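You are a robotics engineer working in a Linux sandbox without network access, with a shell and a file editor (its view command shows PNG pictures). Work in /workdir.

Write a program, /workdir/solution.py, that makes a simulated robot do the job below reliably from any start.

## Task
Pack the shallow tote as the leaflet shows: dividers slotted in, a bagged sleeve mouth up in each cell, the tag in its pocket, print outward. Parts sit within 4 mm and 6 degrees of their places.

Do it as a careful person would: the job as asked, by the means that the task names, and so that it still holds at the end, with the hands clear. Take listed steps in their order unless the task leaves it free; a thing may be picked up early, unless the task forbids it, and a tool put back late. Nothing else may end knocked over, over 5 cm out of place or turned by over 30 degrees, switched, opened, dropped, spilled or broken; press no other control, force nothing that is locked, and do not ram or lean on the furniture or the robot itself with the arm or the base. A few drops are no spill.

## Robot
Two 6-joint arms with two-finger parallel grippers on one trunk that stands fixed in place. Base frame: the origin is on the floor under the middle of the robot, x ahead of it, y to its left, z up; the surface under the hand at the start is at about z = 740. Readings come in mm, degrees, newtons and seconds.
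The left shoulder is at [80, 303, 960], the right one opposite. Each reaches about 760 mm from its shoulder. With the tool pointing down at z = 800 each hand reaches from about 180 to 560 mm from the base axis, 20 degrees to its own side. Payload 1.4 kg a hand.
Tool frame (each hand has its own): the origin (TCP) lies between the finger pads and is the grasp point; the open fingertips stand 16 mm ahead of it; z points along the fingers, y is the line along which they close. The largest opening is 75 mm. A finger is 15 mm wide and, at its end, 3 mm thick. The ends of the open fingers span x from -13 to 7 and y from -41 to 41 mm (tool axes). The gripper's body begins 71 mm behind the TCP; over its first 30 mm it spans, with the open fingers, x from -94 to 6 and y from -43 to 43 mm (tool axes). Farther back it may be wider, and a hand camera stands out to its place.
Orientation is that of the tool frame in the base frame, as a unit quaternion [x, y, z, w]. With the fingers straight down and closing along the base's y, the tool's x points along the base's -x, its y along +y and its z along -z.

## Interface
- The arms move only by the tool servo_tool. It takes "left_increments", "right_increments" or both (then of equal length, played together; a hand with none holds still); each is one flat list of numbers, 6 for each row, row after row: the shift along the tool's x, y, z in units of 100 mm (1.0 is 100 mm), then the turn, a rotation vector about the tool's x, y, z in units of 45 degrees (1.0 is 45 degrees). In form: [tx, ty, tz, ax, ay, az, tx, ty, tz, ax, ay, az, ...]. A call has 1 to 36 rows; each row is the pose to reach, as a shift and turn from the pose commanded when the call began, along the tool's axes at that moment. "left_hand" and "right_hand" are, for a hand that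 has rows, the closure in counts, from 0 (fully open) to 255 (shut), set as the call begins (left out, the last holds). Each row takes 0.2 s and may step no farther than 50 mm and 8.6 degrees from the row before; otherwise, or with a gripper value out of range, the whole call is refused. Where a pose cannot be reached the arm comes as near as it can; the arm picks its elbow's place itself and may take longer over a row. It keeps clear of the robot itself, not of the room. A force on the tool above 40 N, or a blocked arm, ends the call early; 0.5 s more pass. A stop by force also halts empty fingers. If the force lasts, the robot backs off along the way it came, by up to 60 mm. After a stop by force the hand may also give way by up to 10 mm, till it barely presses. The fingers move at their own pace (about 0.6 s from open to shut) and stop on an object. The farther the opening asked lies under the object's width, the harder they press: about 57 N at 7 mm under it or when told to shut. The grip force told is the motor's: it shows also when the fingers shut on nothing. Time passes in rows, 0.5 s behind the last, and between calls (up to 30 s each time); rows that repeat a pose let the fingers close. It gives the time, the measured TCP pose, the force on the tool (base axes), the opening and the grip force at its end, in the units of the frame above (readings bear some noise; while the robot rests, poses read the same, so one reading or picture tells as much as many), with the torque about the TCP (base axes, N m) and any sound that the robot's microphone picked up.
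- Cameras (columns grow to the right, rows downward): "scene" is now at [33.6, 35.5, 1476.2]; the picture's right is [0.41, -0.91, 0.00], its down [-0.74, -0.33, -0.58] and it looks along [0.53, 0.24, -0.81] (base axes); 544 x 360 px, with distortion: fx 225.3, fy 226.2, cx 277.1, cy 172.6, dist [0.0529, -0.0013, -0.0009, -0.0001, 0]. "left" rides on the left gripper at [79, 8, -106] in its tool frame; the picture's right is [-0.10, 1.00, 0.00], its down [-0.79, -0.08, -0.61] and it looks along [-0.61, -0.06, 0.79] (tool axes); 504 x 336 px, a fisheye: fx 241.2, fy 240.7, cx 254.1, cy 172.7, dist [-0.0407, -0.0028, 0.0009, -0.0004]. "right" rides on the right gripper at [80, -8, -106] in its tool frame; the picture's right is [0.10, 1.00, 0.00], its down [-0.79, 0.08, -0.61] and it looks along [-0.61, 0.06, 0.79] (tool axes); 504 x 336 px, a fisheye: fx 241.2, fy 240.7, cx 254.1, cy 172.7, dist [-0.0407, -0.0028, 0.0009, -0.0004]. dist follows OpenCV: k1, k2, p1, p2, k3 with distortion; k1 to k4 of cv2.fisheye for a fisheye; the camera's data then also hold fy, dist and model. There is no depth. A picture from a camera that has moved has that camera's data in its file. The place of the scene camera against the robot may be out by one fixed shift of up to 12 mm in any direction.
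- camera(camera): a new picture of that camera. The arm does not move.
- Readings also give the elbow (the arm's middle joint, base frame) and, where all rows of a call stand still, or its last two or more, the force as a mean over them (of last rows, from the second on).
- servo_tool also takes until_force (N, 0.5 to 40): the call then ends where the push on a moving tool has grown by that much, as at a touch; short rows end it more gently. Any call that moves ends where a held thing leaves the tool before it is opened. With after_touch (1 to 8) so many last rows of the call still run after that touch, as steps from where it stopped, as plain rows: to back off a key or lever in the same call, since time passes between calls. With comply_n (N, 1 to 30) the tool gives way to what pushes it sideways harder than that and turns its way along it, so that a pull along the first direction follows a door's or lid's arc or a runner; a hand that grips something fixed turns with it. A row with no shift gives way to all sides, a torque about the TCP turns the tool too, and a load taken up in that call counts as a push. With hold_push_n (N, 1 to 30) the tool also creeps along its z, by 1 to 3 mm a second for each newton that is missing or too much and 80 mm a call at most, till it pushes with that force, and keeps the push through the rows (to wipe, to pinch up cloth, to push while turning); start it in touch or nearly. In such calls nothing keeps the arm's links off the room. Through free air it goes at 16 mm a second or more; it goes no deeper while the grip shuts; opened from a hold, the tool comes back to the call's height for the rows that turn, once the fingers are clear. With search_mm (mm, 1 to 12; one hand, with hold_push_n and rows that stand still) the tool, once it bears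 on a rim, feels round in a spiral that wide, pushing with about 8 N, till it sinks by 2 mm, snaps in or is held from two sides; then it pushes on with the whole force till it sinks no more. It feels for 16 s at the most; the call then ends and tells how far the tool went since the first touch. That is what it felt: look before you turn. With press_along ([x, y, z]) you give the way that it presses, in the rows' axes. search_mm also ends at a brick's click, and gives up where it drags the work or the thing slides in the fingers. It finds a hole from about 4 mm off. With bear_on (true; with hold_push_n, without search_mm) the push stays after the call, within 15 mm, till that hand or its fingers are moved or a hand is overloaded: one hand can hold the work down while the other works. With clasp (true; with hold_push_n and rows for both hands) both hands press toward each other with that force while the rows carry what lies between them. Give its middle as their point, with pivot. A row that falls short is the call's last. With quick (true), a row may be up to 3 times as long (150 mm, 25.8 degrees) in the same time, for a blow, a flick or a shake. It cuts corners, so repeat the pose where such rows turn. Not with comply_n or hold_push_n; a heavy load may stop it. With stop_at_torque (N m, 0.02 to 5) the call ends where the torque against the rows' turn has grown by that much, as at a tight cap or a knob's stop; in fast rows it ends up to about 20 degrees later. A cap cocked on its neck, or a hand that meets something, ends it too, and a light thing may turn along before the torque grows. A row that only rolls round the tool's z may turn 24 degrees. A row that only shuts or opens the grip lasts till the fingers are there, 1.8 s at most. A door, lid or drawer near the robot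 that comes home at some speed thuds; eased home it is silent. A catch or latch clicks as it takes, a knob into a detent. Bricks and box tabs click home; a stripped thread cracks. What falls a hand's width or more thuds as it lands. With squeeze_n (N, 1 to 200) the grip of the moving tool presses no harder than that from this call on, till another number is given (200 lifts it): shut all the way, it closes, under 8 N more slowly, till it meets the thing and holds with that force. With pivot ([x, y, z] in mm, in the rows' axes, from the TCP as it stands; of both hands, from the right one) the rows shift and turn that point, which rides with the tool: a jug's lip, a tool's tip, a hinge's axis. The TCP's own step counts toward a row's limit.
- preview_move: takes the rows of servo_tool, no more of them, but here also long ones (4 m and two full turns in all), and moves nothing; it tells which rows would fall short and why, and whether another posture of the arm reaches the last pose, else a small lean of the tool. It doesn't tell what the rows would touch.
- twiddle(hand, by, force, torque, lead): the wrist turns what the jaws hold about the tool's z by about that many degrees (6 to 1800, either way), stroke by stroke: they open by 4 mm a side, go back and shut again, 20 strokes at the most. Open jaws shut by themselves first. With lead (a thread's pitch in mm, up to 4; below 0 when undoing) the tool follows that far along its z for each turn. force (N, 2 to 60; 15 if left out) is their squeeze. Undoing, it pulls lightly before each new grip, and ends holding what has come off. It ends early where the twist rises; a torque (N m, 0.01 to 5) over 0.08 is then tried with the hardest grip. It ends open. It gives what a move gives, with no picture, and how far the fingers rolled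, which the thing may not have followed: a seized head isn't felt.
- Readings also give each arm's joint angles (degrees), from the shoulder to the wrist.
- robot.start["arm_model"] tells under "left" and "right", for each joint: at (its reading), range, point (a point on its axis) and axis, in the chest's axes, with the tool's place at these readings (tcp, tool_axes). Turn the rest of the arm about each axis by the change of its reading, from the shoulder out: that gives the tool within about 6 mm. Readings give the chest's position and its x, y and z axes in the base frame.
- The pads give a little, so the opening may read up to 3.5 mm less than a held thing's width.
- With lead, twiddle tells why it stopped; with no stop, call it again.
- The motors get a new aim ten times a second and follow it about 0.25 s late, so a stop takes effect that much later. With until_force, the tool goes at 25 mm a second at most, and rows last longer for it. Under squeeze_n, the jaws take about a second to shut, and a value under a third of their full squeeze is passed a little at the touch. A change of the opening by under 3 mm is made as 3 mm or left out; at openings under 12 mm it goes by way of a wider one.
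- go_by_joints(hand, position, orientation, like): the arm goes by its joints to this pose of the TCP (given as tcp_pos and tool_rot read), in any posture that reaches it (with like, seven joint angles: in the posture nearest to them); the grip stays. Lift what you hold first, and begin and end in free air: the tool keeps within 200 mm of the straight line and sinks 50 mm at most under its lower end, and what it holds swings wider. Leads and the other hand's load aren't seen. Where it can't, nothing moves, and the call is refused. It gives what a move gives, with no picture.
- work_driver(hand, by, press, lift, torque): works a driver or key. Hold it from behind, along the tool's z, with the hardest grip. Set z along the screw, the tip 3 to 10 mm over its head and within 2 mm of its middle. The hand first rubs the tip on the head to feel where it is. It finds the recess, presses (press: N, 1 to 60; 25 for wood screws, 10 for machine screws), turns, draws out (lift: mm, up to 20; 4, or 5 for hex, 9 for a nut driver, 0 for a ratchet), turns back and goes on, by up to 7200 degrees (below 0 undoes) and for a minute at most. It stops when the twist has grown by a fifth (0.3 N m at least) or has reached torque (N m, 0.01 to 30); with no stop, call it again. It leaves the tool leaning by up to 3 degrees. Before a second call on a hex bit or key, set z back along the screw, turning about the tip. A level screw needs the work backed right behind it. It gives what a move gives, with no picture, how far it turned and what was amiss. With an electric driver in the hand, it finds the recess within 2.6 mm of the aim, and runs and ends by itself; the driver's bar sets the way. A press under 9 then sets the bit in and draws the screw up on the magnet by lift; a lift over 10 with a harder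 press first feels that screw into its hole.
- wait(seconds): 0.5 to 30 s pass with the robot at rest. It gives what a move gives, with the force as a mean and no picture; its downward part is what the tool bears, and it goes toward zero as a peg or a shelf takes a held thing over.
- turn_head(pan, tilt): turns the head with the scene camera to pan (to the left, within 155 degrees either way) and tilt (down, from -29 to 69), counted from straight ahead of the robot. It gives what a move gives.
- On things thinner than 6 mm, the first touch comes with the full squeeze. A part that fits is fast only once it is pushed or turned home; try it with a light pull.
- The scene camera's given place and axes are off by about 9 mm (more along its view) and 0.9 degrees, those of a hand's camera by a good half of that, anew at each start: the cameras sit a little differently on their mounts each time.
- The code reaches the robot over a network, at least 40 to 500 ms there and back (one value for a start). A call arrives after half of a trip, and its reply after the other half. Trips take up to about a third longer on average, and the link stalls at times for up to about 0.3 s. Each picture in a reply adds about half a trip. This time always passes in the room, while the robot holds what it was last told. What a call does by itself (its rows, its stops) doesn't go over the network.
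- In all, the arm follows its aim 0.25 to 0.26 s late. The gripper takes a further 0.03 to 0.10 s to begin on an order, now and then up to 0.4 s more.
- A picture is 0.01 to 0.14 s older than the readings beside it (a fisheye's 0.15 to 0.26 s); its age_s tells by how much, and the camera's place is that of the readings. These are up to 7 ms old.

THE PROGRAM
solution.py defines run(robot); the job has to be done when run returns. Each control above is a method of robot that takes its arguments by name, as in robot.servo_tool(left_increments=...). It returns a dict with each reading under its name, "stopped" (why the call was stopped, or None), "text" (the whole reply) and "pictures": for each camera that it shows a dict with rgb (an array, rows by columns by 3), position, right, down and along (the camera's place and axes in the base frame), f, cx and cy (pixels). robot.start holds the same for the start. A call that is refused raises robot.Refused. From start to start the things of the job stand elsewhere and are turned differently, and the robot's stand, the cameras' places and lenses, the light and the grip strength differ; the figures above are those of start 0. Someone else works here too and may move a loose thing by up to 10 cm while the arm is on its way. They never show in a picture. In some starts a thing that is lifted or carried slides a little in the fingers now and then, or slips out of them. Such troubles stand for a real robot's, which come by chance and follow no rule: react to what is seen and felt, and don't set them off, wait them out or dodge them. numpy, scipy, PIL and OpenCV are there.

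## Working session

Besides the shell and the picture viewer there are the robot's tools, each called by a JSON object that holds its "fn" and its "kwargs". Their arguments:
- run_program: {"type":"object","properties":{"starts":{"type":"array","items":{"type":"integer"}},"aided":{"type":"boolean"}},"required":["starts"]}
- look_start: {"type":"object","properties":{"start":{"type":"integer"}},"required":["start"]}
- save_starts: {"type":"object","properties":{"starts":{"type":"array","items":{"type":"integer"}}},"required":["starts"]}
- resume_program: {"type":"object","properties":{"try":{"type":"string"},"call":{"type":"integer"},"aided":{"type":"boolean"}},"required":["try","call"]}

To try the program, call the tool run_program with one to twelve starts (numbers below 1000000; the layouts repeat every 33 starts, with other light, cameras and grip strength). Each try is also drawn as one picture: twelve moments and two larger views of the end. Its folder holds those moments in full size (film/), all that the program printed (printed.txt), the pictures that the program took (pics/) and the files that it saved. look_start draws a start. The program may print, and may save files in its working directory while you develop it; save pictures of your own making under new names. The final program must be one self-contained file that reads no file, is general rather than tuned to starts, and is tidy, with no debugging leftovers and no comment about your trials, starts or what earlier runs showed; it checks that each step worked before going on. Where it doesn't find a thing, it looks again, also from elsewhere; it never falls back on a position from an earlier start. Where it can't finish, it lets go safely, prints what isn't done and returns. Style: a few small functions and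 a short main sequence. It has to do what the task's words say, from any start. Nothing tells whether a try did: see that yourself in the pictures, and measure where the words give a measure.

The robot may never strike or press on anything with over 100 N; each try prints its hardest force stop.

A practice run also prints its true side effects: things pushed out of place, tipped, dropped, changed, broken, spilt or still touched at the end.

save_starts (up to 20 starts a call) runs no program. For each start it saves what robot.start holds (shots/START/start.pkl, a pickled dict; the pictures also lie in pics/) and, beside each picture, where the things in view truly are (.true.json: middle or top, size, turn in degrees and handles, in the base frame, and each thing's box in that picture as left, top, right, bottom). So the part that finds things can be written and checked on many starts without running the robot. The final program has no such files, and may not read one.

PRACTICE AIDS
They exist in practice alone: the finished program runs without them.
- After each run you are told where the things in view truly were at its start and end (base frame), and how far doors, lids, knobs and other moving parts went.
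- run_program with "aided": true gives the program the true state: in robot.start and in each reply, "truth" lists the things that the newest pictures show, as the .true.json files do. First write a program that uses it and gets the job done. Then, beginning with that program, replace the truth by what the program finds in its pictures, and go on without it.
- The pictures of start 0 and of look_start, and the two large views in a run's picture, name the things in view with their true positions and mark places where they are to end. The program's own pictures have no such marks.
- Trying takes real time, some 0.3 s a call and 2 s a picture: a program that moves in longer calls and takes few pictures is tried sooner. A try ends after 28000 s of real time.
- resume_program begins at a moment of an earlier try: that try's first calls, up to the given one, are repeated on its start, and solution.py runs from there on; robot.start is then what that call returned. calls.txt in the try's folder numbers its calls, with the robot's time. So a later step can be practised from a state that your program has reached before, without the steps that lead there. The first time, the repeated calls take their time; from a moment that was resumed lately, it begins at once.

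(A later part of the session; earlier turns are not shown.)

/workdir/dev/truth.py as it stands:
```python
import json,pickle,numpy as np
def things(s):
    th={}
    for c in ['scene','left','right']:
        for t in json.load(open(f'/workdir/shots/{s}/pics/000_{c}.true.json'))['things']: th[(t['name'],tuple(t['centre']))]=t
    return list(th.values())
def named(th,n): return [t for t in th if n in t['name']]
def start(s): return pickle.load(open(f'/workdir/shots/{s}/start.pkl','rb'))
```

View /tmp/a.png

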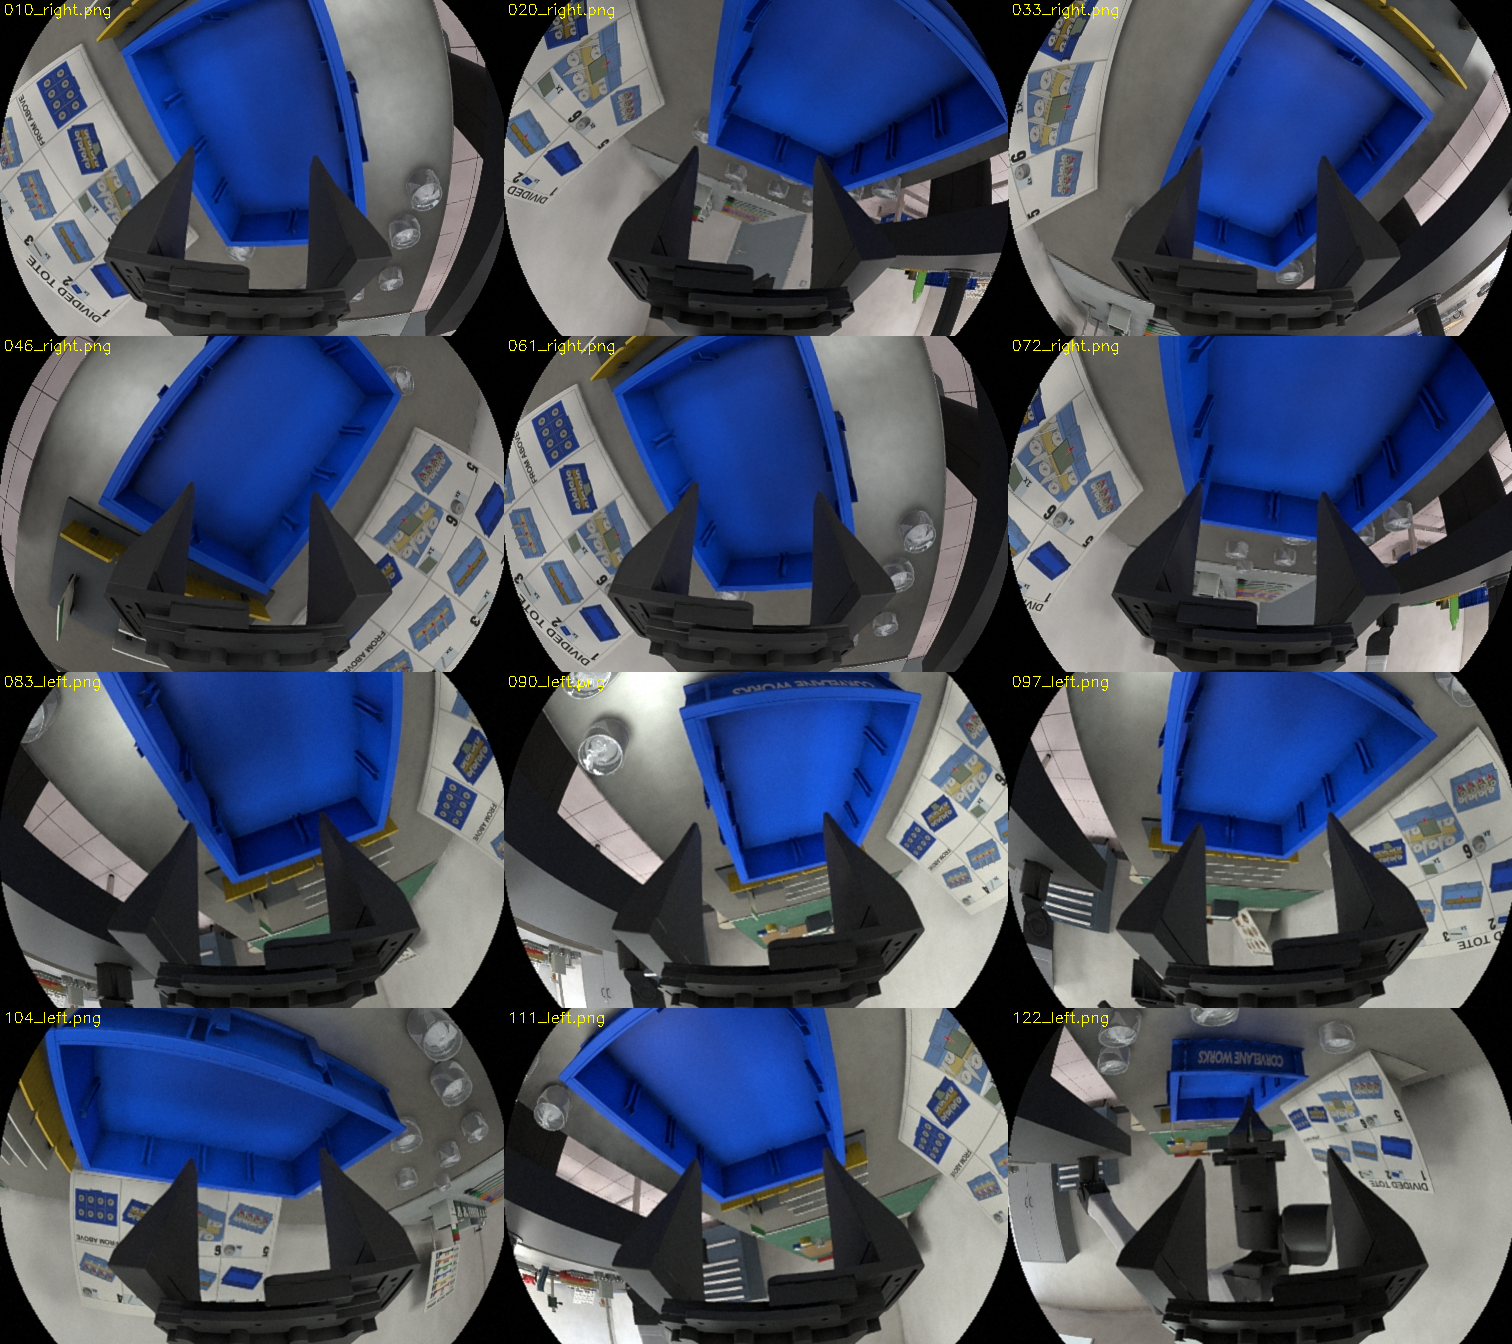

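```bash
cd /workdir && python /tmp/p1.py | sed 's/pick.*now//' | awk '{print}' | cut -c1-110; cat /tmp/v7.py | head -50
```

```text
0  [ -76.  -93.  -93.  -93. -190.  -28.  -17.   38.   51.  103.  117.  155.  142.]
1  [118.  65.  65.  65.  68. 114. 109. 123. 128. 115. 141.  77. 137.]
2  [ -1. -24. -24. -24.  20. 146. 146. 113.  87.  48.  25. -18. -39.]
3  [ 19. -61. -61. -61.  28.  74.  90.  77. 108.  64. 121.  42. 118.]
4  [ 57.   2. -46. -46.  49.  84.  88.  96. 115.  99. 131.  76. 134.]
5  [ 88. -28. -28. -28.  78. 100.  27.  58.  -9.  10. -52. -42. -99.]
6  [ 39. -22. -22. -22. -49. 130.  60. 137.  91. 133. 106. 115.  96.]
7  [ 72.  67.  67.  67.  72.  17.  98.  -8.  67. -41.  29. -81. -15.]
8  [ 60.  -2.  -2.  -2.  57.  96. 116. 107. 131.  94. 138.  63. 132.]
9  [107. 132. 132. 132.  17.  42. 115.   6.  73. -36.  26. -83. -27.]
10  [ -37.  -31.  -31.  -31. -153.  -16.  -86.   23.  -52.   55.  -25.   79.   -4.]
11  [ -8. -68. -68. -68.  20.  73.  89.  77. 107.  65. 121.  42. 119.]
12  [ 46. -51. -51. -51. -55.  -6.  47.  43. 101.  85. 145. 121. 134.]
13  [ 63. -28. -28. -28. -40.  12. -73.  24. -62.  28. -59.  26. -60.]
14  [  22.   23.   23.   23.  -94.  -40. -110.   -0.  -75.   33.  -46.   59.  -24.]
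15  [122. 111. 108. 108.  58. 148. 133. 127. 145.  74. 117.  18.  55.]
16  [  51.  -33.  -33.  -33.   64.   96.   42.   40.   -9.  -19.  -63.  -81. -121.]
17  [ 64.  23.  23.  23.  29.  91. 121.  74. 128.  47. 121.  13.  81.]
18  [117.  66.  66.  66.  89. 126.  75.  68.  23.   8. -33. -55. -91.]
19  [ 66. -13. -13. -13. -41. 130. 134. 114. 134.  80. 121.  56. 101.]
20  [ 90.  11.  11.  11. 104. 127.  65.  74.  19.  18. -31. -41. -86.]
21  [ 45.  -2.  -2.  -2.  73.  40. 102.  29. 108.   8.  87. -21.  53.]
22  [-65. -74. -74. -74. -23.   3.  88. -10.  73. -30.  49. -59.  16.]
23  [ 69.  21.   9.   9.   7. 109. 140. 154. 134. 134. 112. 103.  51.]
24  [ 99.  96.  96.  96. -33.  93. 136.  63. 134.  26.  91. -18.  41.]
25  [ 96.  10.  10.  10. -10.   4.  60.  51. 112.  90. 144. 119. 131.]
26  [ 66.  57.  57.  57.  60. 141. 148. 122.  90.  58.  30.  -8. -33.]
27  [ -14.   65.   65.   65. -125.   -5.  -46.   56.   10.  114.   62.  153.  109.]
28  [ 46.   4.   4.   4. -67.  -4. -81.  26. -55.  47. -37.  60. -26.]
29  [120. -40. -40. -40.  -3. -83.  -3. -61.  22. -47.  38. -42.  45.]
30  [ 18.  18.  18.  18.  30. 142. 120. 140. 133.  91. 139.  37.  79.]
31  [  90.   32.   21.   21. -125.  105.  110.  152.  147.  134.  129.   82.   73.]
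32  [ -20.  -66.  -66.  -66.   16.  -75.   12.  -78.    9.  -88.   -4. -107.  -25.]
import sys,pickle,glob,time,copy,json; sys.path[:0]=['/workdir/dev']
import sol; from sol import *
import truth,viz,data; from mont import mont
np.set_printoptions(precision=1,suppress=True,linewidth=200)
of=sol.fit_edges; last=[None]
def fe(*a):
    last[0]=of(*a); return last[0]
sol.fit_edges=fe
ims=[]; rng=np.random.default_rng(1)
for run in data.SURVEYS:
    s=data.number(run); st=truth.start(s); lay=data.L[s]
    S=[Shot(c,p) for c,p,_ in data.shots(run)]
    b=Belief(st); h='left'; s0=Shot(h,st['pictures'][h]); b.observe(s0,h,finger_model(75),s0.clear,.5); b.reset('tote',lay['tote'],[.5,.5,.3])
    o=''
    for sh in S[1:3]:
        b.moved(h,inverse(h,sh.told@inv(b.mount[h]))[0])
        clear=sh.without([apply(inv(b.camera(sh))@b.pose(h),p) for p in gripper_hulls(75)])
        b.observe(sh,'tote',TOTE_MODEL,clear,.3)
    for p in lay['sleeves']:
        c=copy.deepcopy(b); e=rng.normal(size=2)*6
        c.track(None,shift(*(p+e),TABLE+30),[8,8,.3,.2,.2,.01]); T=c.relative(sh,'part')[0]; px=sh.project(T[None,:3,3])
        if sample(clear,px)[0]<1 or norm(T[:3,3])>380: continue
        c.observe(sh,'part',SLEEVE_MODEL,clear,0); o+=f" {c.pose('part')[:2,3]-p}{last[0].share:.2f}"
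        im=viz.overlay(sol,sh,c.relative(sh,'part')[0],SLEEVE_MODEL,None,3); im=cv2.copyMakeBorder(im,100,100,100,100,0); u,v=(px[0]*3).astype(int); ims.append(im[v:v+200,u:u+200])
    print(s,o)
mont(ims[:40],10,'/tmp/a.png')
```

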